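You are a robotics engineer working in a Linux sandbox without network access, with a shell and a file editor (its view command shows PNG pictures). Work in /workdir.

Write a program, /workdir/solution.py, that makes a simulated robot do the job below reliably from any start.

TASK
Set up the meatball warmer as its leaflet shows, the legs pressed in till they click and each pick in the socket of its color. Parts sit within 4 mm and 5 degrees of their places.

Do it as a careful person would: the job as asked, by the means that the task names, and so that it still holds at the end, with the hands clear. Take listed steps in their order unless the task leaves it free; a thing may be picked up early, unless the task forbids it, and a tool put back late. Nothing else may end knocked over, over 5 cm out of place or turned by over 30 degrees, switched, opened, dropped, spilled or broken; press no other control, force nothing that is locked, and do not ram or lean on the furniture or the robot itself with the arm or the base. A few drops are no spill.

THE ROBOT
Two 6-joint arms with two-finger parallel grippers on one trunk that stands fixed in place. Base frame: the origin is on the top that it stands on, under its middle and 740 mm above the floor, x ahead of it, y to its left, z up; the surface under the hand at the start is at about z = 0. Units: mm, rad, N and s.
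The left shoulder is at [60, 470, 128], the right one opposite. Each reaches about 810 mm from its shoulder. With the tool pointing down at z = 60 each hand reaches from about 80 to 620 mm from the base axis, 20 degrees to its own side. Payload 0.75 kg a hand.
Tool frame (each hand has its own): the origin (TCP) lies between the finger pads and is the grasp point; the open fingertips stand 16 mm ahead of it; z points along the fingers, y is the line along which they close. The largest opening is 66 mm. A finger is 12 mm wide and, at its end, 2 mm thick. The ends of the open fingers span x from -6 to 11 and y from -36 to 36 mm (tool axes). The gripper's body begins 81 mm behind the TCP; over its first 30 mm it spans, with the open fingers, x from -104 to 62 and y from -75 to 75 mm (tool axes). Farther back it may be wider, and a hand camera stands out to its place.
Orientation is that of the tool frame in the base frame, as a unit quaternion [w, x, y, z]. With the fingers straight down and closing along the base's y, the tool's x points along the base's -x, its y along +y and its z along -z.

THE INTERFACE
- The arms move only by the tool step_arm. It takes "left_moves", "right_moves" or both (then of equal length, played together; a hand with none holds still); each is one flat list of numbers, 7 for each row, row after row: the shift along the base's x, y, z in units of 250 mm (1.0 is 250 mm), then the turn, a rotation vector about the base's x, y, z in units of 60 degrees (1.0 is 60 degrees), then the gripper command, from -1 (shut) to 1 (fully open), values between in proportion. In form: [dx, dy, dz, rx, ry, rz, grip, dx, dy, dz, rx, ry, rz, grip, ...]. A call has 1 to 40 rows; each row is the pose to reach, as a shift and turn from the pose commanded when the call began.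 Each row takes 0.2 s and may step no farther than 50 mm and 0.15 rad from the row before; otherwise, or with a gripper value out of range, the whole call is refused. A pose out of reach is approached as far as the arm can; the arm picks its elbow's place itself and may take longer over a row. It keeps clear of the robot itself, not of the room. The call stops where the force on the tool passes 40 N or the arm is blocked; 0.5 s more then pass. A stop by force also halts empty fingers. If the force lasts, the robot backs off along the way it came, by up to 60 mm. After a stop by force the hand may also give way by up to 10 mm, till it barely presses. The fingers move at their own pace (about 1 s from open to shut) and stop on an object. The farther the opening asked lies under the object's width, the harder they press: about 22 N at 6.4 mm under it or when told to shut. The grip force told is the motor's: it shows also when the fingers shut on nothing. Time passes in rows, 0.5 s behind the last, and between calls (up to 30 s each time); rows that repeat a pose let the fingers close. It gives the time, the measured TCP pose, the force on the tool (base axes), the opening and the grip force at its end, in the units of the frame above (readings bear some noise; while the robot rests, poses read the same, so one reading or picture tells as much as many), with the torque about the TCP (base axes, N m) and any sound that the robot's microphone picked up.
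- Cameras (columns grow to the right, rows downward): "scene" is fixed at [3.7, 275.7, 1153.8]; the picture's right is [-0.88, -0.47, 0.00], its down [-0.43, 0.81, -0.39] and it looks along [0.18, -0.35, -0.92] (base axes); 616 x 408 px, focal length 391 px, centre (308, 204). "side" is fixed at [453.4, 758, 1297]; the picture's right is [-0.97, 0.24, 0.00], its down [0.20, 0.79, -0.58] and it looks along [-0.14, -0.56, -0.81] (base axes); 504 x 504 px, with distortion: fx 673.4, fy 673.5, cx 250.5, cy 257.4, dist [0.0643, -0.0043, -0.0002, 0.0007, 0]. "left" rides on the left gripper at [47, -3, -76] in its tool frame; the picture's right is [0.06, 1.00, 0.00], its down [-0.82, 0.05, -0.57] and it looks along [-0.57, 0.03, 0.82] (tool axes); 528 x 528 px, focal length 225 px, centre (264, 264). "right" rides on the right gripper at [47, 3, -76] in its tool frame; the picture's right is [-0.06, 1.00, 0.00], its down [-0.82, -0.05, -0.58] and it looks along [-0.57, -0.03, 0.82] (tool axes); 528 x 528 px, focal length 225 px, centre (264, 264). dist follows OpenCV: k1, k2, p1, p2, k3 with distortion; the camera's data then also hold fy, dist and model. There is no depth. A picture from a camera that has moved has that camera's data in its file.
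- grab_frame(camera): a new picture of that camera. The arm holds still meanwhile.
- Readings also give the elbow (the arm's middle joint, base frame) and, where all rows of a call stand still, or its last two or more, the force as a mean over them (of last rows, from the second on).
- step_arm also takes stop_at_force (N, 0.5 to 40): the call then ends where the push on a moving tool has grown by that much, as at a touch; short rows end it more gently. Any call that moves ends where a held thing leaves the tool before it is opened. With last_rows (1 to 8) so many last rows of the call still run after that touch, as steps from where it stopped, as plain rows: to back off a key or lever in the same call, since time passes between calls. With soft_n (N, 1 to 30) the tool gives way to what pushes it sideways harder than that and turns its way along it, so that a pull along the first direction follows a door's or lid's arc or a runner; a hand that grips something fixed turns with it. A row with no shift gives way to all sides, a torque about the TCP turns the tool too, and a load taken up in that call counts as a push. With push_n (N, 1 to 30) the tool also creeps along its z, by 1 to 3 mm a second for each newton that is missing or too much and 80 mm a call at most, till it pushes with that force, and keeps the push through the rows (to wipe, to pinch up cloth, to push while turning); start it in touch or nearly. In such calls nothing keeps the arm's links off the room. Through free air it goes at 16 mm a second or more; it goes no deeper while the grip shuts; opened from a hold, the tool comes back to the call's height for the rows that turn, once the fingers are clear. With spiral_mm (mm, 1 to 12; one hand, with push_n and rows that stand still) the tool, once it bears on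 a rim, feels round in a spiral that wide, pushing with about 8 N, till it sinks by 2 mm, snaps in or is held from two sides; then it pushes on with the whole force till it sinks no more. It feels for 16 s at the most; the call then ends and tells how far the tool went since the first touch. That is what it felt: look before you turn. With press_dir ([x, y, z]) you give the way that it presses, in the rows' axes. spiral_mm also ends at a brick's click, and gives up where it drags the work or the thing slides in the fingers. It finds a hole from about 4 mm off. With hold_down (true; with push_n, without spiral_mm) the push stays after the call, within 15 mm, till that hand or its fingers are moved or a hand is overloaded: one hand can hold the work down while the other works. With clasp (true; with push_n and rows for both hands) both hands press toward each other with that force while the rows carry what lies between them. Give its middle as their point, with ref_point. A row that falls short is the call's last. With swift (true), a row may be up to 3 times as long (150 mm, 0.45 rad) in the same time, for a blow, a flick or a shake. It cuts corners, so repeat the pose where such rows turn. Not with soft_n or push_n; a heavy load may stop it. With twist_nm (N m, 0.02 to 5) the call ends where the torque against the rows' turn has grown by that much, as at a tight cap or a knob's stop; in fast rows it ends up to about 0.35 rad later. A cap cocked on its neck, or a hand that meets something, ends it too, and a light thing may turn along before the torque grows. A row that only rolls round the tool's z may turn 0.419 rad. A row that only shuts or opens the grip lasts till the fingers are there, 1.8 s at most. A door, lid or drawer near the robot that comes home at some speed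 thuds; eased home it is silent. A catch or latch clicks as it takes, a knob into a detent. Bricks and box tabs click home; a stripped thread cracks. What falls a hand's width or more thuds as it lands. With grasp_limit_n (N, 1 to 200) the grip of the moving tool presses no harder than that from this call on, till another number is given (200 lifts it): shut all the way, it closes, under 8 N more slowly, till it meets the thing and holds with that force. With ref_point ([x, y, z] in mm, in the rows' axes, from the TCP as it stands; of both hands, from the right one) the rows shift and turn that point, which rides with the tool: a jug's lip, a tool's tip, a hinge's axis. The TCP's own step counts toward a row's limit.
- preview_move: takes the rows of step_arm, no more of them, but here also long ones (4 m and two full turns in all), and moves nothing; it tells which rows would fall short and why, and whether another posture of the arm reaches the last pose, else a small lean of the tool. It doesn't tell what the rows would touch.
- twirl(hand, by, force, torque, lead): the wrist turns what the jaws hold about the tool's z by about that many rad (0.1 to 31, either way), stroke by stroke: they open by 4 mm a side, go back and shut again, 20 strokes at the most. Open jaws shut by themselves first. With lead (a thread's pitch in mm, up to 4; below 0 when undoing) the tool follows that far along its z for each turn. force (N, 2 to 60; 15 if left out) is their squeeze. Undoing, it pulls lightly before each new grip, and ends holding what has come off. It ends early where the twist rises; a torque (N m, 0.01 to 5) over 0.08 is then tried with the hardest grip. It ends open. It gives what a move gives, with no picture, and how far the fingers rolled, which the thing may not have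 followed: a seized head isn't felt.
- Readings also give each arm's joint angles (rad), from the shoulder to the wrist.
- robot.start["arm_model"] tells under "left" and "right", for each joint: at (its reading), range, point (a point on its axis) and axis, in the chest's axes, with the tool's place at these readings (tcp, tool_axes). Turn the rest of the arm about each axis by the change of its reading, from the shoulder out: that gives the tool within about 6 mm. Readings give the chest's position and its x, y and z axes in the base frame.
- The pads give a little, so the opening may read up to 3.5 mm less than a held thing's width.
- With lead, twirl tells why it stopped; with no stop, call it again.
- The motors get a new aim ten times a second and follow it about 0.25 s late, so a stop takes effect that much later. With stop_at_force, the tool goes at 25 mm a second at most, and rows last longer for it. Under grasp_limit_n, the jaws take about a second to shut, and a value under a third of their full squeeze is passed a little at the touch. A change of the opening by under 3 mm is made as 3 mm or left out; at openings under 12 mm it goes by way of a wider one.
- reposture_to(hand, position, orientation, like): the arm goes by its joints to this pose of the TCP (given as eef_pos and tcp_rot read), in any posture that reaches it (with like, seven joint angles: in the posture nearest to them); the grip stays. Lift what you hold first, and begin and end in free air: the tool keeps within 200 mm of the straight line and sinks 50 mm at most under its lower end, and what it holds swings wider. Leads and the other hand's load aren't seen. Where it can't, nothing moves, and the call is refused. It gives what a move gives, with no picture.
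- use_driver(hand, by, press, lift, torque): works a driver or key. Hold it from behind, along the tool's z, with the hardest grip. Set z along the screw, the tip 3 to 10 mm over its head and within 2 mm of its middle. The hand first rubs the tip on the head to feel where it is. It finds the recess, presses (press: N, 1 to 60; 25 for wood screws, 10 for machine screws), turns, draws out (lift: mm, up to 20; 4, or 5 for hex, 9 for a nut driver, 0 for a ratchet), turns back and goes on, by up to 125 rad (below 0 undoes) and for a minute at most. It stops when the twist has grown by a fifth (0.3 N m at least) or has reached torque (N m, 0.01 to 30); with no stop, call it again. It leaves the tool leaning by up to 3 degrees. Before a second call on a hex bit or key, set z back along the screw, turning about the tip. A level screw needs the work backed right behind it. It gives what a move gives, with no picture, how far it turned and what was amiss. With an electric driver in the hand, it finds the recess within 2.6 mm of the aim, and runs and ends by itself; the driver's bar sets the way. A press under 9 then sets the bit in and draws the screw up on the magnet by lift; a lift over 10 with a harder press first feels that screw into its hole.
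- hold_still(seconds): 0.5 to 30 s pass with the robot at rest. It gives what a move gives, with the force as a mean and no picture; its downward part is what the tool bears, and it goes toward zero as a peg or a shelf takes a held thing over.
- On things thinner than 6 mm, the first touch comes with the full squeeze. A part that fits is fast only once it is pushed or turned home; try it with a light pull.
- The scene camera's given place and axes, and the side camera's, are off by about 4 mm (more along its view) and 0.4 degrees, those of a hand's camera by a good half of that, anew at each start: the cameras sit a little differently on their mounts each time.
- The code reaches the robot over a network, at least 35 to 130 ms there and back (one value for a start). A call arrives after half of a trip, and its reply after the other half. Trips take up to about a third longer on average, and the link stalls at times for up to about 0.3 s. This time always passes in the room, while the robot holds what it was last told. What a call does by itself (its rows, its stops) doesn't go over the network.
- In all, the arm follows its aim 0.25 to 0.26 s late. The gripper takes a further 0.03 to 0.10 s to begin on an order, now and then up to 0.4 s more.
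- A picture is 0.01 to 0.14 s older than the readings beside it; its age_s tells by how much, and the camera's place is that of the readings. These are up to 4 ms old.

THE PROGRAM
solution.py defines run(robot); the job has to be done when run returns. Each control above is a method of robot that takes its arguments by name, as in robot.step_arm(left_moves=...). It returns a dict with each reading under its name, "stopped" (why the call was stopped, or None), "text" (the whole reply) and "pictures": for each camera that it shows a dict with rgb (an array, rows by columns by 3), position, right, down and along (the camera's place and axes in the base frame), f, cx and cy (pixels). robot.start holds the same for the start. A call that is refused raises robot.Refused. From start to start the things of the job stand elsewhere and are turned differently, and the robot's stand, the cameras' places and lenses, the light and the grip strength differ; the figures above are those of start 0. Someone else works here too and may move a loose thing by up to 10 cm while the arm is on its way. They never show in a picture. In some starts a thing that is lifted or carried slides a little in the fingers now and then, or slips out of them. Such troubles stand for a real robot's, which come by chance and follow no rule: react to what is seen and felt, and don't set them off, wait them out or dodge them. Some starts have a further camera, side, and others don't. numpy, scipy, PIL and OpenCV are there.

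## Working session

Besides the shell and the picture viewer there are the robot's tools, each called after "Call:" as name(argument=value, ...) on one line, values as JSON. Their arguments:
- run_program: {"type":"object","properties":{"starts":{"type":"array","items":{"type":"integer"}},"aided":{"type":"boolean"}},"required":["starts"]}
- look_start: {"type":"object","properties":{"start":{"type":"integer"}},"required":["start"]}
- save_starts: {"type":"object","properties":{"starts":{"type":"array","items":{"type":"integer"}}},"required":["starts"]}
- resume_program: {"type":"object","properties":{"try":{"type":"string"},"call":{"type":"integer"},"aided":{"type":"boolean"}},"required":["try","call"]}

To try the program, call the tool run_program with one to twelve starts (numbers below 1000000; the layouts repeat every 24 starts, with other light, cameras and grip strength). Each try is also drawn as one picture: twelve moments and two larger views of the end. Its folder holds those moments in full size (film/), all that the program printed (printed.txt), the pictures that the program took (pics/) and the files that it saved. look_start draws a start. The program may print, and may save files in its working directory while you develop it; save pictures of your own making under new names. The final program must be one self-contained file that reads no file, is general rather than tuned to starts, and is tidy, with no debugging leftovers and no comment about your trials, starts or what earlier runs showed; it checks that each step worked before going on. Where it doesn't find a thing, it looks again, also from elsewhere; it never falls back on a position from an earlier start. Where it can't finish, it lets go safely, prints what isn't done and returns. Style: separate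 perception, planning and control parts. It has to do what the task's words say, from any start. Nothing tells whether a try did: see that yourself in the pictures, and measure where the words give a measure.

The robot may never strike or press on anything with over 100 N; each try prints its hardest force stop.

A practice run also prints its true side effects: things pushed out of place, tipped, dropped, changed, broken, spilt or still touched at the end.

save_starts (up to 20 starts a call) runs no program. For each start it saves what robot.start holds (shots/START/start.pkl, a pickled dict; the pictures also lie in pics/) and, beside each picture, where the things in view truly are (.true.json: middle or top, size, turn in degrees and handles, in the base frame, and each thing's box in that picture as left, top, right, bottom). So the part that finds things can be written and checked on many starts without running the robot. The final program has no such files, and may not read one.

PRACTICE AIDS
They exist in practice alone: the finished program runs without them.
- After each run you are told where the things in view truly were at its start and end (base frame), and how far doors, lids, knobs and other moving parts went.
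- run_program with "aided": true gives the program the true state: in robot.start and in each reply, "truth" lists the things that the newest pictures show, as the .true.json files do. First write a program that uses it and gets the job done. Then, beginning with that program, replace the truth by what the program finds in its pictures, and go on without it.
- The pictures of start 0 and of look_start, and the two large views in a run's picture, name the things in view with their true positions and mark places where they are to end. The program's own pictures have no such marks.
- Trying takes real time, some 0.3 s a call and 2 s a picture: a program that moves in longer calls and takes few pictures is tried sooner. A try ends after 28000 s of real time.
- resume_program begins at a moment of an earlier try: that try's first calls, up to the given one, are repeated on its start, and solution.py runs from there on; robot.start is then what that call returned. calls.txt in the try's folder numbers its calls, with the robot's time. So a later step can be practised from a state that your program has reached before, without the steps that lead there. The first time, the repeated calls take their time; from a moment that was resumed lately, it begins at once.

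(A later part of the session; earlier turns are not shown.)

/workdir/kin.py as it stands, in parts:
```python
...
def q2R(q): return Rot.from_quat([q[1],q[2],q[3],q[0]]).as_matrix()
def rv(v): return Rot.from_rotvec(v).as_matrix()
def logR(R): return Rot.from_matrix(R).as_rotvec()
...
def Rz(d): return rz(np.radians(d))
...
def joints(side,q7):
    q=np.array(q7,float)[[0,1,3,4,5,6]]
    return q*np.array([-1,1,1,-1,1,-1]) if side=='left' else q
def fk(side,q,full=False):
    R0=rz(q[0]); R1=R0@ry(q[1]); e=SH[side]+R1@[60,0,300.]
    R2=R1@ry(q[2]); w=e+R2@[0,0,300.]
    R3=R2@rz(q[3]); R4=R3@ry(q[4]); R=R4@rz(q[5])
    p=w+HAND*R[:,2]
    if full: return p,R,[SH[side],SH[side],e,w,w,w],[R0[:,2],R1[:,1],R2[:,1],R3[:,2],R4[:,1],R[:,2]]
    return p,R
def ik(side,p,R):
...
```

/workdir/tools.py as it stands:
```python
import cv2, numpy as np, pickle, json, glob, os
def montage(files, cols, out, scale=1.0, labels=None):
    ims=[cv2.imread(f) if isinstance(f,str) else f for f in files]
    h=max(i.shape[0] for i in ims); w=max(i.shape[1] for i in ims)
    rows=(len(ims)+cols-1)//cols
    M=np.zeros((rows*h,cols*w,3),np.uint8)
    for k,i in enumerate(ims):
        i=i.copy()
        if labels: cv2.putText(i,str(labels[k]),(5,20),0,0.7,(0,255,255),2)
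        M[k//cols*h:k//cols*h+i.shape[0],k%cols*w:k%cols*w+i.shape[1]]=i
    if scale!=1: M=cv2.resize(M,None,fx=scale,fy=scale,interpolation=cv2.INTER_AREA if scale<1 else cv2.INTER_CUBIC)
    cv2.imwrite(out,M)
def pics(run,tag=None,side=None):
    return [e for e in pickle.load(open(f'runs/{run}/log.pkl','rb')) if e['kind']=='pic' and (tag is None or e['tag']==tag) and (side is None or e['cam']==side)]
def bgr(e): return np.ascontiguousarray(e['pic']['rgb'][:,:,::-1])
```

View /workdir/tmp/m.png

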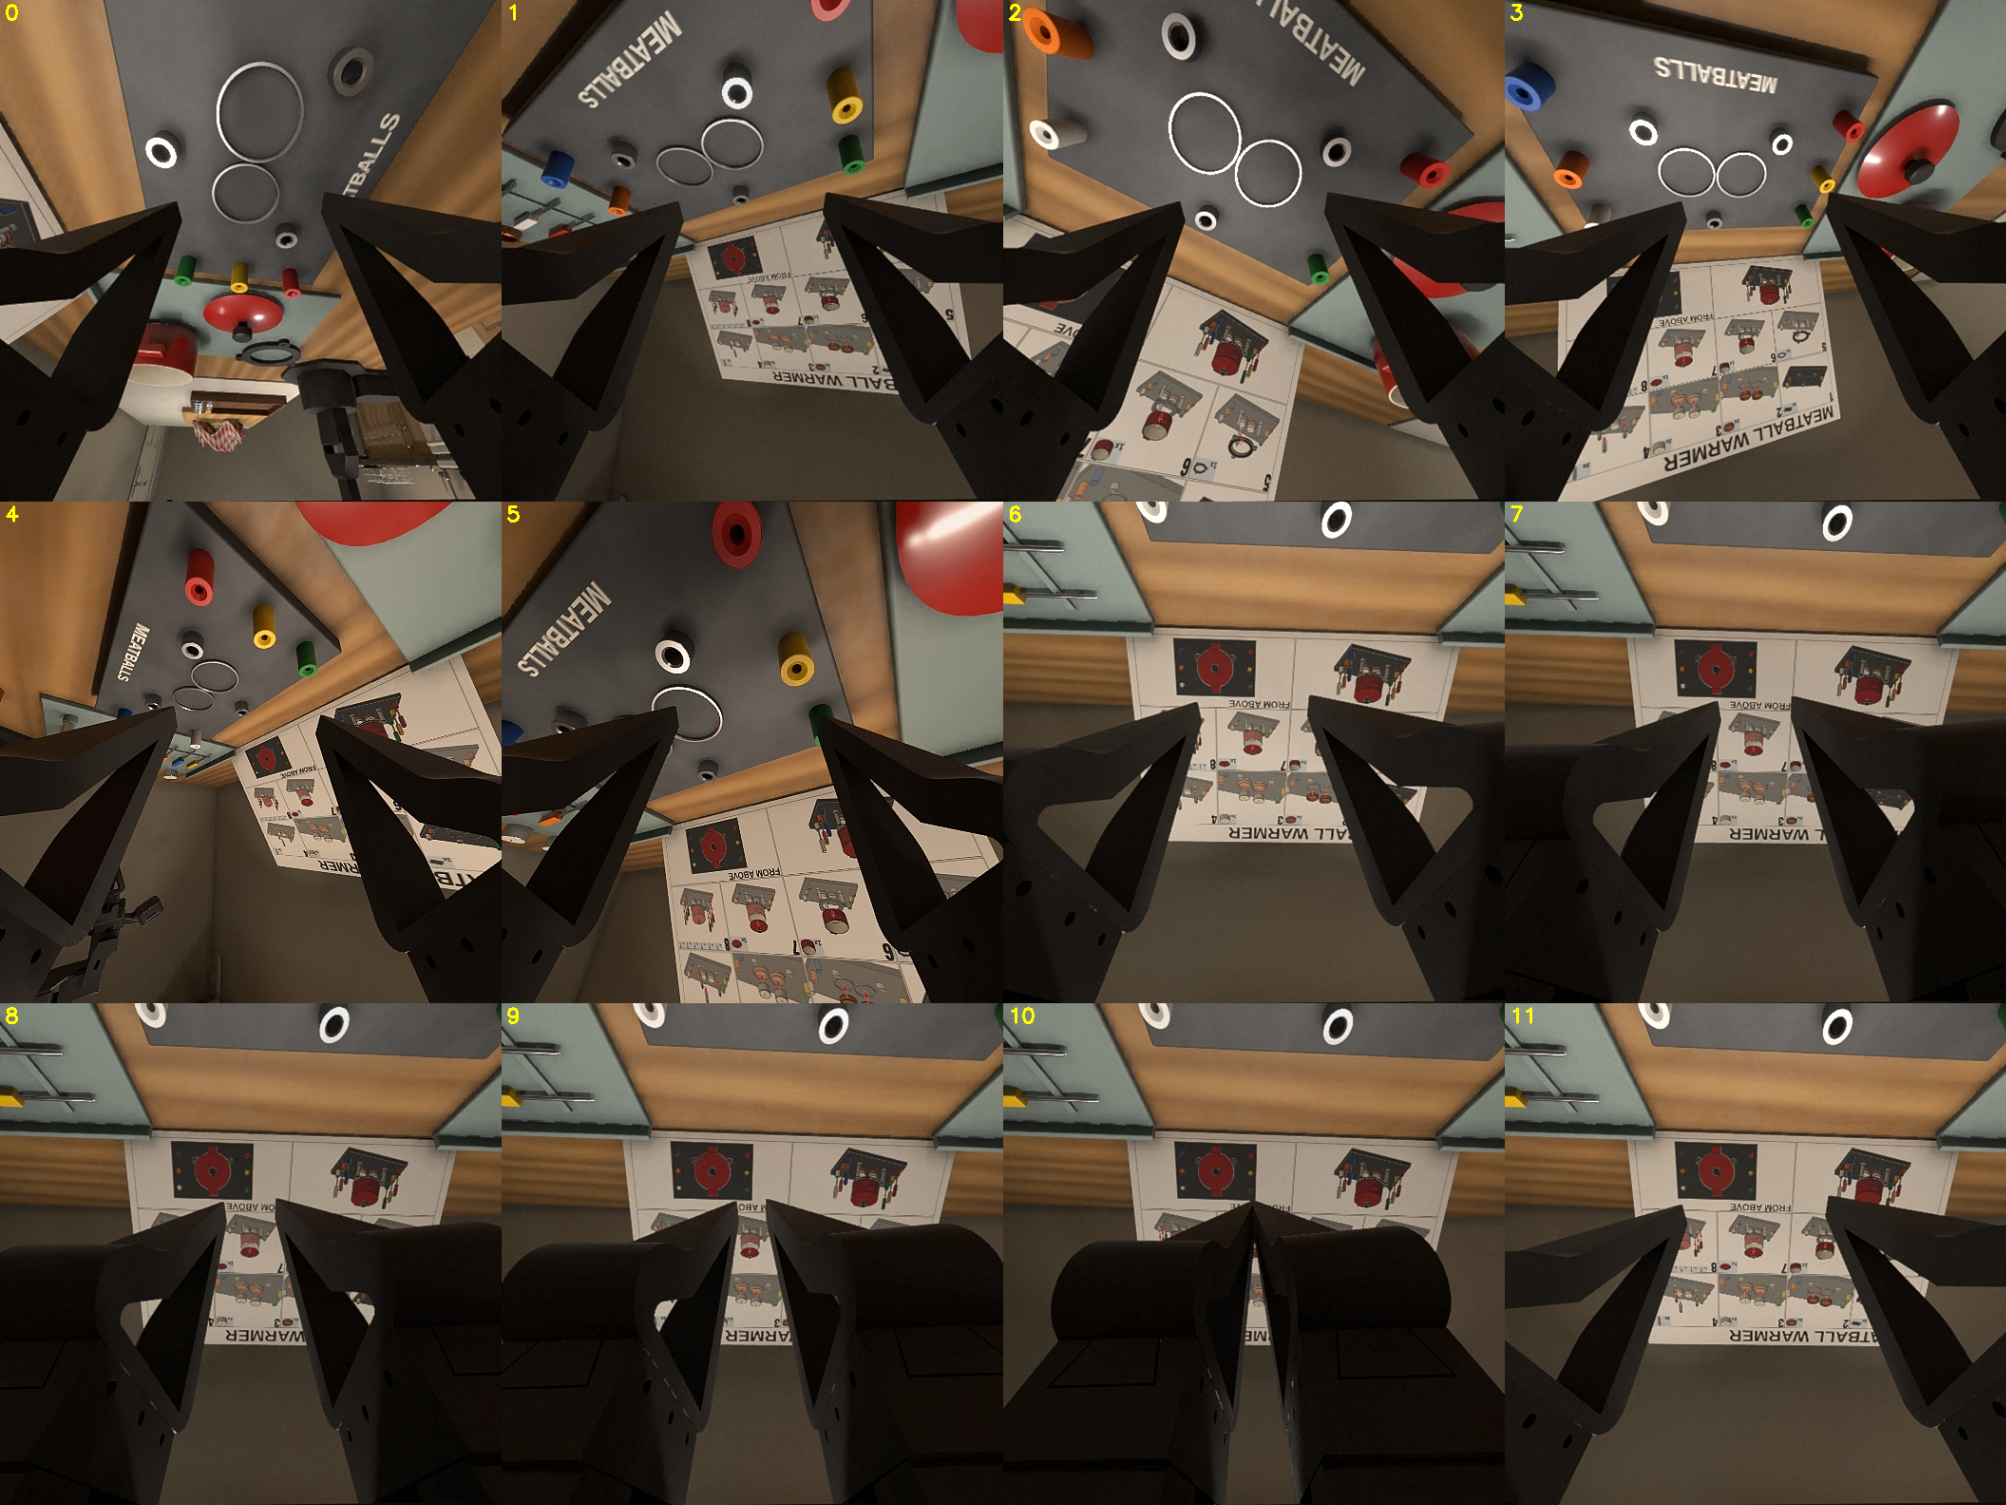

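```bash
cd /workdir; cat > vis.py <<'E'
import numpy as np, cv2
from kin import *
class View:
    def __init__(s,pic,p=None,C=None):
        s.rgb=pic['rgb']; s.f=pic['f']; s.fy=pic.get('fy',pic['f']); s.c=np.array([pic['cx'],pic['cy']])-0.5; s.dist=pic.get('dist')
        C0=np.array([pic['right'],pic['down'],pic['along']],float).T; U,_,V=np.linalg.svd(C0)
        s.p=np.array(pic['position'],float) if p is None else p; s.C=U@V if C is None else C
        s.img=s.rgb.astype(np.float32)
    def cam(s,P): return (np.asarray(P,float)-s.p)@s.C
    def proj(s,P):
        X=s.cam(P); z=np.maximum(X[...,2:],1e-3); x=X[...,:2]/z
        if s.dist is not None:
            k1,k2,p1,p2,k3=s.dist; r2=(x*x).sum(-1,keepdims=True); a,b=x[...,:1],x[...,1:]
            x=x*(1+k1*r2+k2*r2**2+k3*r2**3)+np.concatenate([2*p1*a*b+p2*(r2+2*a*a),p1*(r2+2*b*b)+2*p2*a*b],-1)
        return x*[s.f,s.fy]+s.c
    def ray(s,uv):
        x=(np.asarray(uv,float)-s.c)/[s.f,s.fy]
        return np.concatenate([x,np.ones_like(x[...,:1])],-1)@s.C.T
    def hit(s,uv,z):
        d=s.ray(uv); return s.p+d*((z-s.p[2])/d[...,2:])
    def top(s,x0,x1,y0,y1,z,res):
        X,Y=np.meshgrid(np.arange(x1,x0,-res),np.arange(y1,y0,-res),indexing='ij')
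        uv=s.proj(np.stack([X,Y,np.full_like(X,z,dtype=float)],-1)).astype(np.float32)
        return cv2.remap(s.rgb,uv[...,0],uv[...,1],cv2.INTER_CUBIC)
E
python3 -c "
from vis import *
from tools import *
ims=[]
for s,c in ((16,'scene'),(6,'scene'),(6,'side'),(9,'side')):
    d=pickle.load(open(f'shots/{s}/start.pkl','rb'))
    im=View(d['pictures'][c]).top(230,470,-160,160,15,0.4)[:,:,::-1].copy()
    for x in range(250,470,50): cv2.line(im,(0,int((470-x)/.4)),(800,int((470-x)/.4)),(0,255,0),1); cv2.putText(im,str(x),(0,int((470-x)/.4)),0,.5,(0,255,0))
    for y in range(-150,160,50): cv2.line(im,(int((160-y)/.4),0),(int((160-y)/.4),600),(0,255,0),1); cv2.putText(im,str(y),(int((160-y)/.4),15),0,.5,(0,255,0))
    ims.append(im); print(d['pictures'][c]['position'])
montage(ims,2,'tmp/m.png',scale=0.8)
"
```

```text
[  47.6   44.  1190.5]
[  -6.    13.3 1186.7]
[-101.6  963.5 1111.1]
[-764.2 1586.7 1379.6]
```

View /workdir/tmp/m.png

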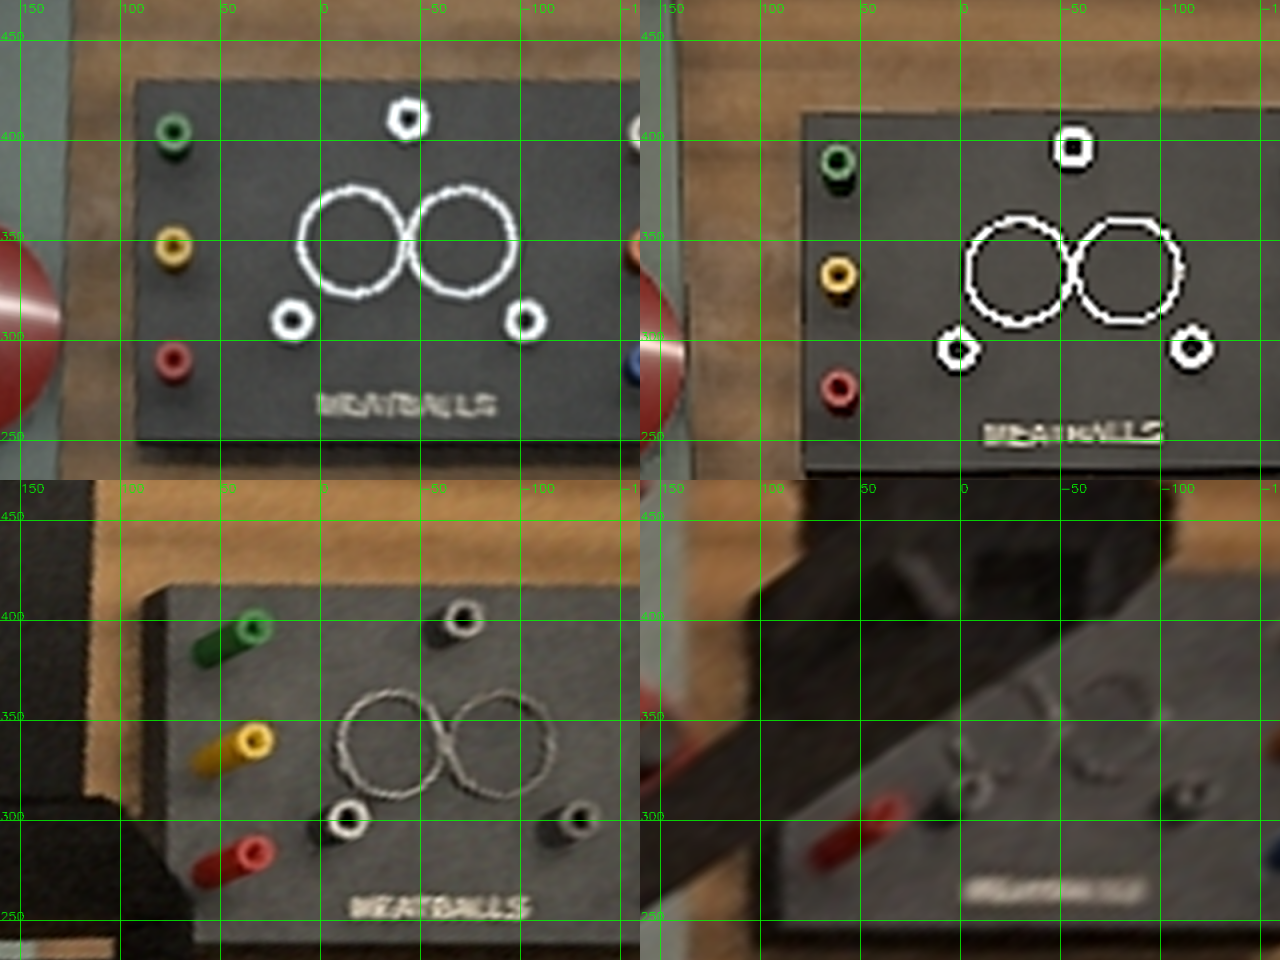

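```bash
cd /workdir; cat > edge.py <<'E'
from vis import *
from scipy.optimize import least_squares
from scipy.ndimage import map_coordinates
def circle(c,r,n,pol=0,a=None):
    a=(np.arange(n)+.5)*2*np.pi/n if a is None else a
    o=np.zeros(len(a))
    return np.c_[c[0]+r*np.cos(a),c[1]+r*np.sin(a),o+c[2],-np.sin(a),np.cos(a),o,o+pol]
def line(a,b,n,pol=0):
    a=np.array(a,float);b=np.array(b,float); t=(np.arange(n)+.5)[:,None]/n
    return np.c_[a+t*(b-a),np.tile((b-a)/np.linalg.norm(b-a),(n,1)),np.full(n,pol)]
def flanks(c,r,z0,z1,eye,n):
    d=eye[:2]-np.array(c[:2]); D=max(np.hypot(*d),r*1.01); a=np.arctan2(d[1],d[0]); b=np.arccos(r/D)
    return np.vstack([line([c[0]+r*np.cos(k),c[1]+r*np.sin(k),z0],[c[0]+r*np.cos(k),c[1]+r*np.sin(k),z1],n) for k in (a-b,a+b)])
def hidden(P,eye,cyls):
    out=np.zeros(len(P),bool); d=eye-P
    for x,y,r,z0,z1 in cyls:
        t0=np.clip((z0-P[:,2])/d[:,2],0,1); t1=np.clip((z1-P[:,2])/d[:,2],0,1)
        t0,t1=np.minimum(t0,t1),np.maximum(t0,t1)
        o=P[:,:2]-[x,y]; t=np.clip(-(o*d[:,:2]).sum(1)/((d[:,:2]**2).sum(1)+1e-9),t0,t1)
        out|=(t1>t0)&(np.linalg.norm(o+t[:,None]*d[:,:2],axis=1)<r)
    return out
def prep(v,mask=None):
    v.lum=cv2.GaussianBlur(np.sqrt(v.img+8),(0,0),0.7)
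    v.free=np.ones(v.rgb.shape[:2],bool) if mask is None else ~mask
    v.free[:3]=v.free[-3:]=False; v.free[:,:3]=v.free[:,-3:]=False
    return v
def fingermask(w):
    m=np.zeros((528,528),np.uint8); h=w*1.15
    for s in (-1,1):
        cv2.fillPoly(m,[np.array([[264+s*(h-8),192],[264+s*(h+90),215],[264+s*400,215],[264+s*400,528],[264+s*(w*2.5-15),528]],np.int32)],1)
    return m>0
def usable(v,uv,P):
    H,W=v.free.shape
    return v.free[np.clip(uv[:,1].round(),0,H-1).astype(int),np.clip(uv[:,0].round(),0,W-1).astype(int)]&(v.cam(P)[:,2]>15)
def normals(v,P,T):
    uv=v.proj(P); t=v.proj(P+0.1*T)-uv; t/=np.linalg.norm(t,axis=1,keepdims=True)+1e-9
    return uv,np.c_[-t[:,1],t[:,0]],t
def profiles(v,uv,n,t,rad):
    s=np.arange(-rad-.5,rad+.51,.5); acc=0
    for k in (-1,0,1):
        g=(uv[:,None]+s[None,:,None]*n[:,None]+k*t[:,None]).astype(np.float32)
        acc=acc+cv2.remap(v.lum,g[...,0],g[...,1],cv2.INTER_CUBIC,borderMode=cv2.BORDER_REPLICATE)/3
    return s[1:-1],acc[:,2:]-acc[:,:-2]
def measure(v,S,rad,cap=1.0):
    uv,n,t=normals(v,S[:,:3],S[:,3:6]); s,g=profiles(v,uv,n,t,rad)
    m=np.linalg.norm(g,axis=2); m=np.where(S[:,6:7]*g.sum(2)>0,0,m)
    pk=np.zeros_like(m,bool); pk[:,1:-1]=(m[:,1:-1]>=m[:,:-2])&(m[:,1:-1]>m[:,2:])
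    sc=pk*m/(m+cap)*np.exp(-.5*(s/(.7*rad))**2); k=np.clip(sc.argmax(1),1,len(s)-2); i=np.arange(len(k))
    a,b,c=m[i,k-1],m[i,k],m[i,k+1]; d=s[k]+.25*np.clip((a-c)/(a-2*b+c-1e-9),-1,1)
    w=pk[i,k]*b*b/(b*b+.25)*usable(v,uv,S[:,:3])
    return uv+d[:,None]*n,n,w,d
def draw(v,S,scale=2,col=(0,255,0),im=None):
    im=cv2.resize(np.ascontiguousarray(v.rgb[:,:,::-1]),None,fx=scale,fy=scale,interpolation=cv2.INTER_CUBIC) if im is None else im
    uv=v.proj(S[:,:3]); uv=uv[usable(v,uv,S[:,:3])]
    for u in (uv+.5)*scale-.5: cv2.circle(im,(int(round(u[0])),int(round(u[1]))),1,col,-1)
    return im
E
cat > ba.py <<'E'
from edge import *
from tools import *
from scipy.sparse import lil_matrix
D=dict(hx=90,hy=135,x0=0,top=15,px=55,py=115,pr=8.5,pz=45,ph=2.7,phz=42,lR=66,lx=0,lr=10,lz=27,lh=5.3,lhz=25,cx=8,cy=27,cro=27.5,cri=25,cz=18)
def board(D,eye):
    g=type('g',(),D); S=[];cyl=[]
    for x in (-1,0,1):
        for y in (-1,1):
            c=[x*g.px,y*g.py]; cyl.append([*c,g.pr-.3,g.top,g.pz-.3])
            S+=[circle(c+[g.pz],g.pr,20),flanks(c,g.pr,g.top+3,g.pz-3,eye,4),circle(c+[g.phz],g.ph,8,-1)]
    for a in np.radians([0,120,240]):
        c=[g.lx+g.lR*np.cos(a),g.lR*np.sin(a)]; cyl.append([*c,g.lr-.3,g.top,g.lz-.3])
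        S+=[circle(c+[g.lz],g.lr,20,1),circle(c+[g.lhz],g.lh,12,-1)]
    for y in (-1,1): S+=[circle([g.cx,y*g.cy,g.cz],g.cro,30,1),circle([g.cx,y*g.cy,g.cz],g.cri,30,-1)]
    K=[[g.x0+a*g.hx,b*g.hy,g.top] for a,b in ((1,1),(-1,1),(-1,-1),(1,-1))]
    S+=[line(K[i],K[(i+1)%4],16) for i in range(4)]
    return np.vstack(S),cyl
def vis(D,v):
    S,cyl=board(D,v.p); ok=usable(v,v.proj(S[:,:3]),S[:,:3])
    return S,ok&~hidden(S[:,:3],v.p,[c for c in cyl if True])|(ok&(S[:,6]==-1)&(S[:,2]>20))
def moved(v,x):
    w=View.__new__(View); w.__dict__.update(v.__dict__); w.p=v.p+x[:3]; w.C=rv(x[3:]/200)@v.C; return w
def refine(v,D,rads=(6,4,3,2,2)):
    for rad in rads:
        S,o=vis(D,v); S=S[o]; t,n,w,d=measure(v,S,rad)
        f=lambda x: np.r_[np.sqrt(w)*((moved(v,x).proj(S[:,:3])-t)*n).sum(1),x*.02]
        v=moved(v,least_squares(f,np.zeros(6),loss='cauchy',f_scale=rad/4,max_nfev=8).x)
    S,o=vis(D,v); S=S[o]; t,n,w,d=measure(v,S,2)
    return v,(w*np.exp(-d*d/1.)).sum()/len(S)
def coarse(v,D,sig=(6,6,6,8,8,8),N=3000):
    S,o=vis(D,v); S=S[o][::2]; rng=np.random.default_rng(0)
    L=cv2.GaussianBlur(v.lum,(0,0),1); gx=cv2.Sobel(L,-1,1,0)/8; gy=cv2.Sobel(L,-1,0,1)/8
    uv,n,t=normals(v,S[:,:3],S[:,3:6]); k=(np.round(np.arctan2(n[:,1],n[:,0])/np.pi*8)%8).astype(int)
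    E=[np.linalg.norm(gx*np.cos(a)+gy*np.sin(a),axis=2) for a in np.arange(8)*np.pi/8]
    E=np.array([cv2.GaussianBlur(cv2.dilate(e/(e+.5),np.ones((3,3))),(0,0),1.5)*v.free for e in E])
    def sc(x):
        u=np.clip(moved(v,x).proj(S[:,:3]).round().astype(int),0,527); return E[k,u[:,1],u[:,0]].sum()
    X=rng.normal(size=(N,6))*sig; s=np.array([sc(x) for x in X])
    for sh in (.3,.15):
        X=np.repeat(X[np.argsort(-s)[:15]],40,0)+rng.normal(size=(600,6))*sig*sh; s=np.array([sc(x) for x in X])
    return max((refine(moved(v,x),D) for x in X[np.argsort(-s)[:4]]),key=lambda r:r[1])
if __name__=='__main__':
    B=np.array([338,-48,0.]); V=[]
    for e in pics('005_start0','board'):
        v=prep(View(e['pic']),fingermask(66)); v.p=v.p-B; v0=v
        v,q=coarse(v,D); V.append((v,q,e)); print(e['side'],round(q,2),(v.p-v0.p).round(1),np.degrees(logR(v.C@v0.C.T)).round(1))
    pickle.dump(V,open('tmp/V.pkl','wb'))
    montage([draw(v,board(D,v.p)[0][vis(D,v)[1]],1)[:300] for v,q,e in V[::4][:12]],3,'tmp/m.png')
E
time python3 ba.py
```

```text
right 0.5 [ 7.4  1.4 -3.9] [-0.1  0.6  0.8]
right 0.44 [ 8.1 -4.4 -1.3] [ 0.5 -0.3  0.1]
right 0.56 [ 9.3  2.5 -3. ] [-1.   0.1  0.4]
right 0.52 [11.5  0.7 -1.9] [-1.   0.5  0.4]
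right 0.61 [ 9.4  0.1 -3.4] [-0.7  0.1  0.6]
right 0.53 [ 4.6 -0.4 -3.1] [ 0.2 -0.4  0.6]
right 0.47 [10.6 -5.1 -2.5] [0.4 0.  0.3]
right 0.6 [10.1  1.3 -2.5] [-0.7  0.4  0.7]
right 0.65 [ 6.8  0.9 -3.6] [-0.1  0.2  0.6]
right 0.52 [ 6.9 -0.6 -3.9] [0.4 0.5 1.1]
right 0.52 [ 3.5  1.8 -2.2] [-0.7 -0.4  0. ]
right 0.67 [ 3.4  1.  -3. ] [-0.2 -0.2  0.3]
right 0.49 [ 5.6 -3.  -4.2] [-0.1 -1.3 -0.2]
right 0.46 [10.7  0.6 -0.8] [-1.   0.   0.1]
right 0.53 [ 5.3  1.3 -2.5] [-0.5 -0.1  0.4]
right 0.55 [10.7  1.1 -1.2] [-0.9  0.3  0.2]
right 0.5 [ 8.4 -0.7 -4.3] [-0.8 -0.3  0.2]
right 0.52 [ 6.3  4.3 -2.8] [-1.4 -0.7 -0.7]
right 0.54 [10.9  2.8 -1.7] [-1.2  0.4  0.3]
right 0.53 [ 7.7  0.1 -4.6] [-0.3 -0.6  0. ]
right 0.52 [ 7.7 -1.2 -5.5] [0.4 0.5 0.8]
right 0.5 [ 8.8  1.  -3.1] [-0.3 -0.   0.4]
right 0.52 [ 6.1  1.6 -2.6] [-0.6  0.   0.4]
right 0.54 [ 4.4  1.3 -2.4] [-0.1 -0.3  0.4]
right 0.55 [10.5  0.3 -3.1] [-0.7  0.4  0.6]
right 0.53 [11.8  5.8  1.5] [-1.9  0.8 -0.2]
left 0.41 [ 6.5  3.3 -4.2] [ 1.6  0.5 -0.2]
left 0.57 [ 5.8  1.1 -3. ] [ 1.5  0.1 -0.3]
left 0.51 [ 3.7  1.4 -6. ] [ 1.9 -0.3 -0.4]
left 0.47 [ 5.6  4.  -4. ] [ 0.6  1.  -0.3]
left 0.49 [ 4.6  2.  -4.8] [ 1.6  0.4 -0.2]
left 0.49 [ 7.4  4.7 -5.2] [-0.3  0.5 -0.4]
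left 0.67 [ 6.8  6.5 -4.2] [-0.3  0.8 -0.8]
left 0.48 [ 5.2  4.6 -5.7] [-0.5  0.1 -0.5]
left 0.47 [ 5.7  4.5 -4.7] [ 0.6  0.7 -0.6]
left 0.48 [ 6.1  4.1 -4.7] [-0.6 -0.8 -0.1]
left 0.51 [ 5.2  4.6 -5.7] [-0.3  0.1 -0.5]
left 0.48 [ 5.4  3.6 -5.6] [-0.3 -0.1 -0.3]
left 0.42 [ 2.9  3.7 -5.4] [-0.  -0.1 -1.1]
left 0.53 [ 5.6  4.3 -5.8] [-0.8 -0.  -0.6]
left 0.42 [ 5.7  2.9 -5.6] [-0.8 -0.5 -0.3]
left 0.46 [ 5.6  4.  -5.9] [-0.7 -0.  -0.5]
left 0.44 [ 0.9  5.9 -8.9] [-0.2 -1.3 -1.4]
left 0.42 [ 6.9  3.6 -5.1] [ 0.3 -0.  -0.2]
left 0.58 [ 5.3  5.1 -5.5] [-0.6  0.1 -0.7]
left 0.56 [ 4.9  3.5 -5.2] [ 0.6  0.2 -0.7]
left 0.47 [ 6.5  3.2 -5.2] [-0.4 -0.2 -0.4]
left 0.42 [  3.5   4.2 -10.9] [ 0.6 -0.6  0. ]
left 0.6 [ 3.9  4.9 -5.4] [-0.5  0.3 -0.4]
left 0.65 [ 6.   5.2 -4.3] [-0.2  0.9 -0.8]
left 0.71 [ 8.1  6.1 -5.4] [-0.5  0.9 -0.8]
left 0.49 [ 6.3  7.6 -7. ] [-1.   1.1 -0.5]
real	0m31.779s
user	0m29.326s
sys	0m2.505s
```

View /workdir/tmp/m.png

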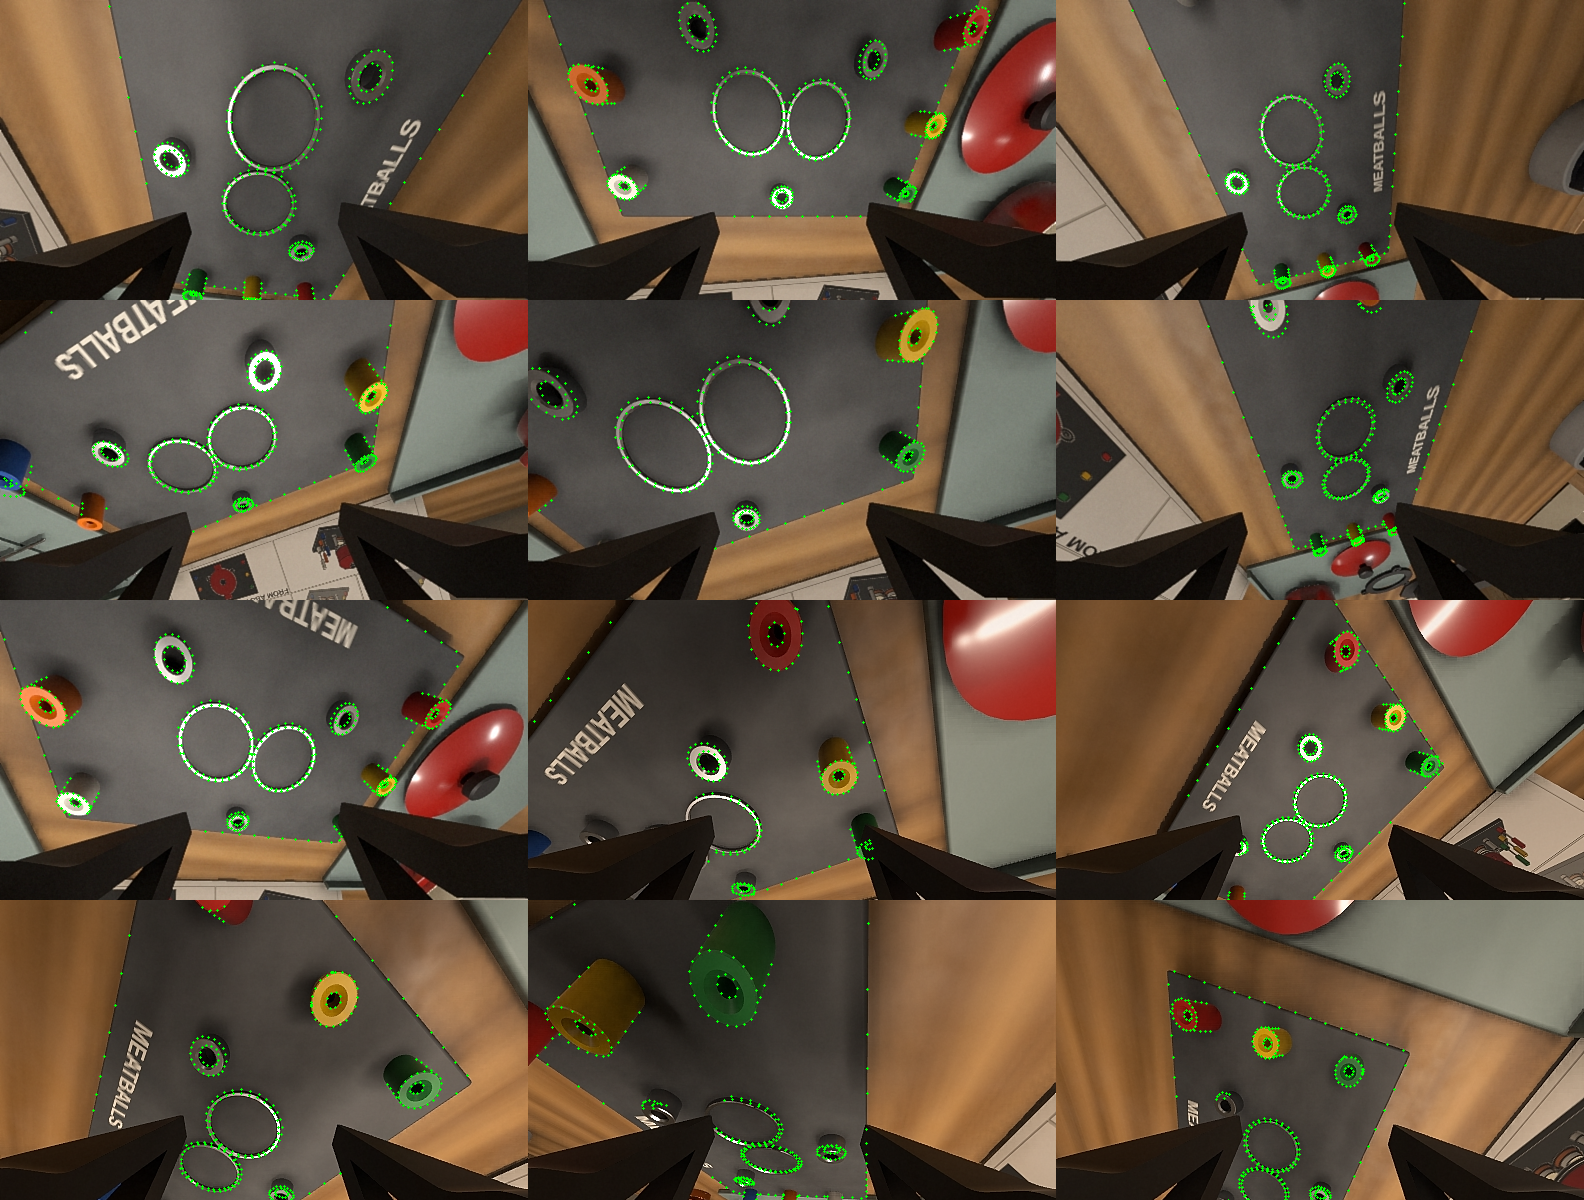

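```bash
cd /workdir; cat > ba2.py <<'E'
from ba import *
V=pickle.load(open('tmp/V.pkl','rb')); Vs=[v for v,q,e in V]
keys=[k for k in D if k not in('hy','top','lx')]
for it in range(7):
    H=np.zeros((len(keys),)*2); g=np.zeros(len(keys)); qs=[]
    for i,v in enumerate(Vs):
        v,q=refine(v,D,(3,2) if it<4 else (2,)); Vs[i]=v; qs.append(q)
        S,o=vis(D,v); t,n,w,d=measure(v,S[o],2.5); w=w/(1+(d/.6)**2)
        f=lambda v,D: ((v.proj(board(D,v.p)[0][o,:3])-t)*n).sum(1)
        r=f(v,D); Jp=np.array([(f(moved(v,np.eye(6)[k]*.01),D)-r)/.01 for k in range(6)]).T
        Jd=np.array([(f(v,{**D,k:D[k]+.01})-r)/.01 for k in keys]).T
        sw=np.sqrt(w)[:,None]; Jp*=sw; Jd*=sw; r=r*sw[:,0]
        Pm=np.eye(len(r))-Jp@np.linalg.pinv(Jp); H+=Jd.T@Pm@Jd; g+=Jd.T@Pm@r
    for k,x in zip(keys,-np.linalg.solve(H,g)): D[k]+=x
    print(np.mean(qs).round(3),{k:round(float(x),2) for k,x in D.items()})
pickle.dump(D,open('tmp/D.pkl','wb'))
out={}
for run in ('005_start0','005_start24','005_start48'):
    out[run]=[]
    for e in pics(run,'board'):
        v=prep(View(e['pic']),fingermask(66)); v.p=v.p-[333,-50,3]; v,q=coarse(v,D,(8,8,8,12,12,12),4000)
        out[run].append((v.p,v.C,q,e['side'],e['r'],e['cp'],e['cR'],{k:x for k,x in e['pic'].items() if k!='rgb'}))
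    print([round(float(o[2]),2) for o in out[run]])
pickle.dump(out,open('tmp/poses.pkl','wb'))
E
time python3 ba2.py
```

```text
0.52 {'hx': 89.86, 'hy': 135.0, 'x0': -0.09, 'top': 15.0, 'px': 55.05, 'py': 115.11, 'pr': 8.42, 'pz': 44.16, 'ph': 2.43, 'phz': 41.8, 'lR': 66.15, 'lx': 0.0, 'lr': 9.68, 'lz': 27.52, 'lh': 5.22, 'lhz': 25.44, 'cx': 8.11, 'cy': 27.11, 'cro': 26.98, 'cri': 24.75, 'cz': 18.22}
0.646 {'hx': 89.75, 'hy': 135.0, 'x0': -0.13, 'top': 15.0, 'px': 55.08, 'py': 115.16, 'pr': 8.4, 'pz': 43.71, 'ph': 2.38, 'phz': 41.55, 'lR': 66.19, 'lx': 0.0, 'lr': 9.41, 'lz': 28.44, 'lh': 5.12, 'lhz': 26.39, 'cx': 8.09, 'cy': 27.12, 'cro': 26.66, 'cri': 24.57, 'cz': 18.64}
0.746 {'hx': 89.71, 'hy': 135.0, 'x0': -0.11, 'top': 15.0, 'px': 55.09, 'py': 115.18, 'pr': 8.39, 'pz': 43.54, 'ph': 2.36, 'phz': 41.44, 'lR': 66.15, 'lx': 0.0, 'lr': 9.33, 'lz': 29.03, 'lh': 5.0, 'lhz': 27.45, 'cx': 8.07, 'cy': 27.09, 'cro': 26.55, 'cri': 24.49, 'cz': 19.03}
0.789 {'hx': 89.73, 'hy': 135.0, 'x0': -0.09, 'top': 15.0, 'px': 55.09, 'py': 115.18, 'pr': 8.39, 'pz': 43.54, 'ph': 2.35, 'phz': 41.46, 'lR': 66.13, 'lx': 0.0, 'lr': 9.32, 'lz': 29.31, 'lh': 4.89, 'lhz': 28.09, 'cx': 8.07, 'cy': 27.08, 'cro': 26.52, 'cri': 24.47, 'cz': 19.25}
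0.803 {'hx': 89.74, 'hy': 135.0, 'x0': -0.07, 'top': 15.0, 'px': 55.1, 'py': 115.18, 'pr': 8.39, 'pz': 43.54, 'ph': 2.34, 'phz': 41.47, 'lR': 66.13, 'lx': 0.0, 'lr': 9.32, 'lz': 29.4, 'lh': 4.81, 'lhz': 28.36, 'cx': 8.07, 'cy': 27.07, 'cro': 26.51, 'cri': 24.46, 'cz': 19.33}
0.807 {'hx': 89.75, 'hy': 135.0, 'x0': -0.07, 'top': 15.0, 'px': 55.1, 'py': 115.19, 'pr': 8.39, 'pz': 43.55, 'ph': 2.34, 'phz': 41.47, 'lR': 66.13, 'lx': 0.0, 'lr': 9.32, 'lz': 29.43, 'lh': 4.76, 'lhz': 28.48, 'cx': 8.07, 'cy': 27.07, 'cro': 26.51, 'cri': 24.46, 'cz': 19.36}
0.807 {'hx': 89.75, 'hy': 135.0, 'x0': -0.06, 'top': 15.0, 'px': 55.1, 'py': 115.19, 'pr': 8.39, 'pz': 43.55, 'ph': 2.34, 'phz': 41.47, 'lR': 66.13, 'lx': 0.0, 'lr': 9.32, 'lz': 29.44, 'lh': 4.73, 'lhz': 28.54, 'cx': 8.07, 'cy': 27.07, 'cro': 26.51, 'cri': 24.46, 'cz': 19.37}
[0.81, 0.81, 0.86, 0.86, 0.86, 0.82, 0.84, 0.86, 0.86, 0.79, 0.83, 0.86, 0.86, 0.86, 0.83, 0.86, 0.85, 0.86, 0.85, 0.84, 0.8, 0.86, 0.84, 0.79, 0.87, 0.85, 0.67, 0.82, 0.79, 0.82, 0.78, 0.76, 0.9, 0.75, 0.83, 0.65, 0.83, 0.75, 0.73, 0.75, 0.62, 0.67, 0.8, 0.65, 0.78, 0.88, 0.7, 0.71, 0.85, 0.9, 0.91, 0.83]
[0.8, 0.79, 0.86, 0.84, 0.87, 0.8, 0.82, 0.84, 0.85, 0.78, 0.81, 0.85, 0.84, 0.84, 0.79, 0.83, 0.85, 0.86, 0.82, 0.82, 0.78, 0.86, 0.85, 0.79, 0.86, 0.83, 0.61, 0.78, 0.81, 0.79, 0.74, 0.71, 0.87, 0.73, 0.81, 0.58, 0.81, 0.72, 0.73, 0.73, 0.59, 0.67, 0.81, 0.64, 0.75, 0.85, 0.66, 0.69, 0.85, 0.89, 0.87, 0.83]
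[0.73, 0.69, 0.77, 0.73, 0.77, 0.73, 0.72, 0.74, 0.79, 0.69, 0.67, 0.75, 0.75, 0.74, 0.68, 0.74, 0.79, 0.76, 0.72, 0.68, 0.68, 0.8, 0.75, 0.69, 0.75, 0.73, 0.58, 0.75, 0.74, 0.74, 0.72, 0.69, 0.83, 0.71, 0.78, 0.55, 0.79, 0.7, 0.7, 0.7, 0.56, 0.65, 0.8, 0.62, 0.73, 0.8, 0.62, 0.65, 0.8, 0.85, 0.84, 0.78]
real	1m36.166s
user	1m54.891s
sys	0m2.741s
```

```bash
cd /workdir; cat > kfit.py <<'E'
from kin import *
import pickle
from scipy.optimize import least_squares
np.set_printoptions(suppress=True,linewidth=200,precision=2)
out=pickle.load(open('tmp/poses.pkl','rb'))
def grav(side,q):
    p,R,O,A=fk(side,q,True)
    ms=[(0.8,(O[1]+O[2])/2,1),(0.9,(O[2]+O[3])/2,2),(0.9,O[3]+R@[-10,0,90],5)]
    return np.array([sum(A[j]@np.cross(c-O[j],[0,0,-9.81*m])/1000 for m,c,k in ms if k>=j) for j in range(6)])
def model(side,o,x,mode):
    r=o[4]; q=joints(side,r[side+'_joint angles']); qc=ik(side,np.array(r[side+'_eef_pos']),q2R(r[side+'_tcp_rot']))
    q=qc
    dq=x[:6].copy(); g=grav(side,q)
    if 'g' in mode: dq+=x[12:18]*g
    if 's' in mode: dq+=x[18:24]*(q-[0,.3,1.3,0,1.3,0])
    if 'b' in mode: dq+=x[24:30]*np.tanh((ik(side,o[5],o[6])-q)*500)
    if 'm' in mode: dq+=x[30:36]*o[8]
    p,R=fk(side,q+np.radians(dq)); p0,R0=fk(side,q)
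    pic=o[7]; C=np.array([pic['right'],pic['down'],pic['along']]).T
    t=R0.T@(pic['position']-p0)+x[6:9]
    return p+R@t,R@rv(np.radians(x[9:12]))@R0.T@C
for run,O in out.items():
    prev={}; O2=[]
    for o in O:
        q=joints(o[3],o[4][o[3]+'_joint angles']); O2.append(o+(np.sign(q-prev.get(o[3],q)),)); prev[o[3]]=q
    O=O2
    for mode in ('','g','gs','gm','gsm'):
        def f(X,raw=False):
            res=[]
            for o in O:
                x=X[4:40] if o[3]=='right' else X[40:]
                p,C=model(o[3],o,x,mode); Rb=Rz(X[3])
                res.append(np.r_[Rb@(o[0]*.9984)+X[:3]-p,np.degrees(logR(Rb@o[1]@C.T))*3])
            if raw: return np.array(res)/[1,1,1,3,3,3]
            return np.r_[np.ravel(res),X[4:]*np.tile([.1]*6+[.1]*3+[1.5]*3+[.3]*24,2)]
        X=least_squares(f,np.r_[333,-50,0,0,np.zeros(72)],loss='soft_l1',f_scale=.5,max_nfev=12).x
        r=f(X,True); print(run,mode,'board',X[:4],'rms R',r[:26].std(0),'L',r[26:].std(0))
        if mode in('gsm',):
            for x in (X[4:40],X[40:]): print('   off',x[:6],'cam',x[6:12],'g',x[12:18],'s',x[18:24],'m',x[30:])
E
time python3 kfit.py
```

```text
005_start0  board [332.88 -50.32   0.24   0.01] rms R [1.12 1.48 0.43 0.08 0.12 0.17] L [1.03 1.34 0.56 0.11 0.33 0.18]
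005_start0 g board [332.97 -50.02   0.01   0.02] rms R [1.38 1.54 0.79 0.11 0.17 0.25] L [1.18 1.39 0.99 0.24 0.32 0.17]
005_start0 gs board [332.97 -50.02   0.01   0.02] rms R [1.26 1.53 0.78 0.11 0.16 0.26] L [1.22 1.39 0.94 0.24 0.32 0.17]
005_start0 gm board [332.97 -50.02   0.01   0.02] rms R [1.26 1.44 0.69 0.11 0.16 0.22] L [1.12 1.41 0.89 0.24 0.32 0.17]
005_start0 gsm board [332.97 -50.02   0.01   0.01] rms R [1.17 1.44 0.69 0.11 0.16 0.23] L [1.15 1.42 0.85 0.24 0.32 0.17]
   off [-0.07  0.02  0.   -0.1   0.01 -0.08] cam [-0.02 -0.02  0.01  0.02 -0.01 -0.07] g [-0.    0.06  0.01 -0.02  0.   -0.  ] s [-0.09 -0.01  0.01  0.02  0.   -0.03] m [-0.05 -0.04  0.01  0.02  0.    0.01]
   off [ 0.05  0.02  0.02  0.02 -0.04  0.08] cam [ 0.02  0.02  0.01  0.03 -0.04  0.06] g [ 0.    0.06  0.1   0.01 -0.01 -0.  ] s [-0.05 -0.01  0.02 -0.01  0.01  0.01] m [ 0.02 -0.03  0.01 -0.02  0.01  0.01]
005_start24  board [332.94 -50.11   0.44  -0.09] rms R [0.64 0.5  0.39 0.05 0.06 0.16] L [1.81 1.11 0.72 0.15 0.27 0.23]
005_start24 g board [333. -50.   0.  -0.] rms R [0.97 0.72 0.94 0.09 0.15 0.26] L [1.6  1.22 1.29 0.28 0.39 0.17]
005_start24 gs board [333. -50.   0.  -0.] rms R [0.95 0.72 0.93 0.09 0.15 0.26] L [1.62 1.21 1.28 0.28 0.38 0.17]
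005_start24 gm board [333. -50.   0.  -0.] rms R [0.94 0.72 0.89 0.09 0.15 0.26] L [1.6  1.21 1.28 0.28 0.38 0.17]
005_start24 gsm board [333. -50.   0.  -0.] rms R [0.93 0.72 0.88 0.09 0.15 0.26] L [1.61 1.2  1.28 0.28 0.38 0.18]
   off [-0.01  0.01  0.01 -0.01  0.01 -0.  ] cam [-0. -0.  0.  0.  0. -0.] g [-0.    0.06  0.04 -0.    0.   -0.  ] s [-0.01 -0.    0.    0.   -0.   -0.  ] m [-0.01 -0.01  0.    0.    0.   -0.  ]
   off [-0.01  0.01  0.   -0.01 -0.01  0.  ] cam [-0.   -0.    0.    0.01 -0.    0.  ] g [-0.    0.1   0.01 -0.   -0.   -0.  ] s [ 0.01  0.   -0.    0.    0.    0.  ] m [-0. -0. -0.  0.  0.  0.]
005_start48  board [333.27 -50.43   0.69  -0.36] rms R [0.52 0.61 0.54 0.08 0.08 0.2 ] L [1.03 0.48 0.5  0.13 0.13 0.13]
005_start48 g board [333.08 -50.3    0.35  -0.31] rms R [0.92 0.78 0.45 0.08 0.1  0.24] L [1.11 0.63 0.64 0.16 0.2  0.17]
005_start48 gs board [333.   -50.22   0.24  -0.28] rms R [0.91 0.79 0.35 0.09 0.11 0.14] L [0.76 0.65 0.62 0.12 0.22 0.2 ]
005_start48 gm board [333.08 -50.32   0.35  -0.35] rms R [0.73 0.67 0.5  0.1  0.1  0.22] L [0.95 0.58 0.63 0.15 0.2  0.19]
005_start48 gsm board [333.01 -50.26   0.27  -0.33] rms R [0.72 0.69 0.42 0.1  0.1  0.16] L [0.65 0.62 0.59 0.11 0.2  0.2 ]
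   off [-0.2   0.15  0.03 -0.33  0.06 -0.46] cam [ 0.38 -0.47  0.02 -0.08 -0.18 -0.04] g [-0.    0.02  0.14  0.15 -0.01 -0.01] s [ 0.03 -0.17  0.02 -0.12  0.1   0.25] m [ 0.05 -0.07 -0.04  0.05  0.02  0.05]
   off [ 0.49 -0.13  0.08 -0.8  -0.54  0.68] cam [ 0.61  0.21 -0.07  0.37 -0.55  0.44] g [ 0.   -0.03  0.21  0.22 -0.03 -0.02] s [ 0.27  0.24  0.03 -0.23  0.05  0.27] m [ 0.06 -0.    0.03  0.05  0.02  0.04]
real	2m49.862s
user	2m56.481s
sys	0m0.080s
```

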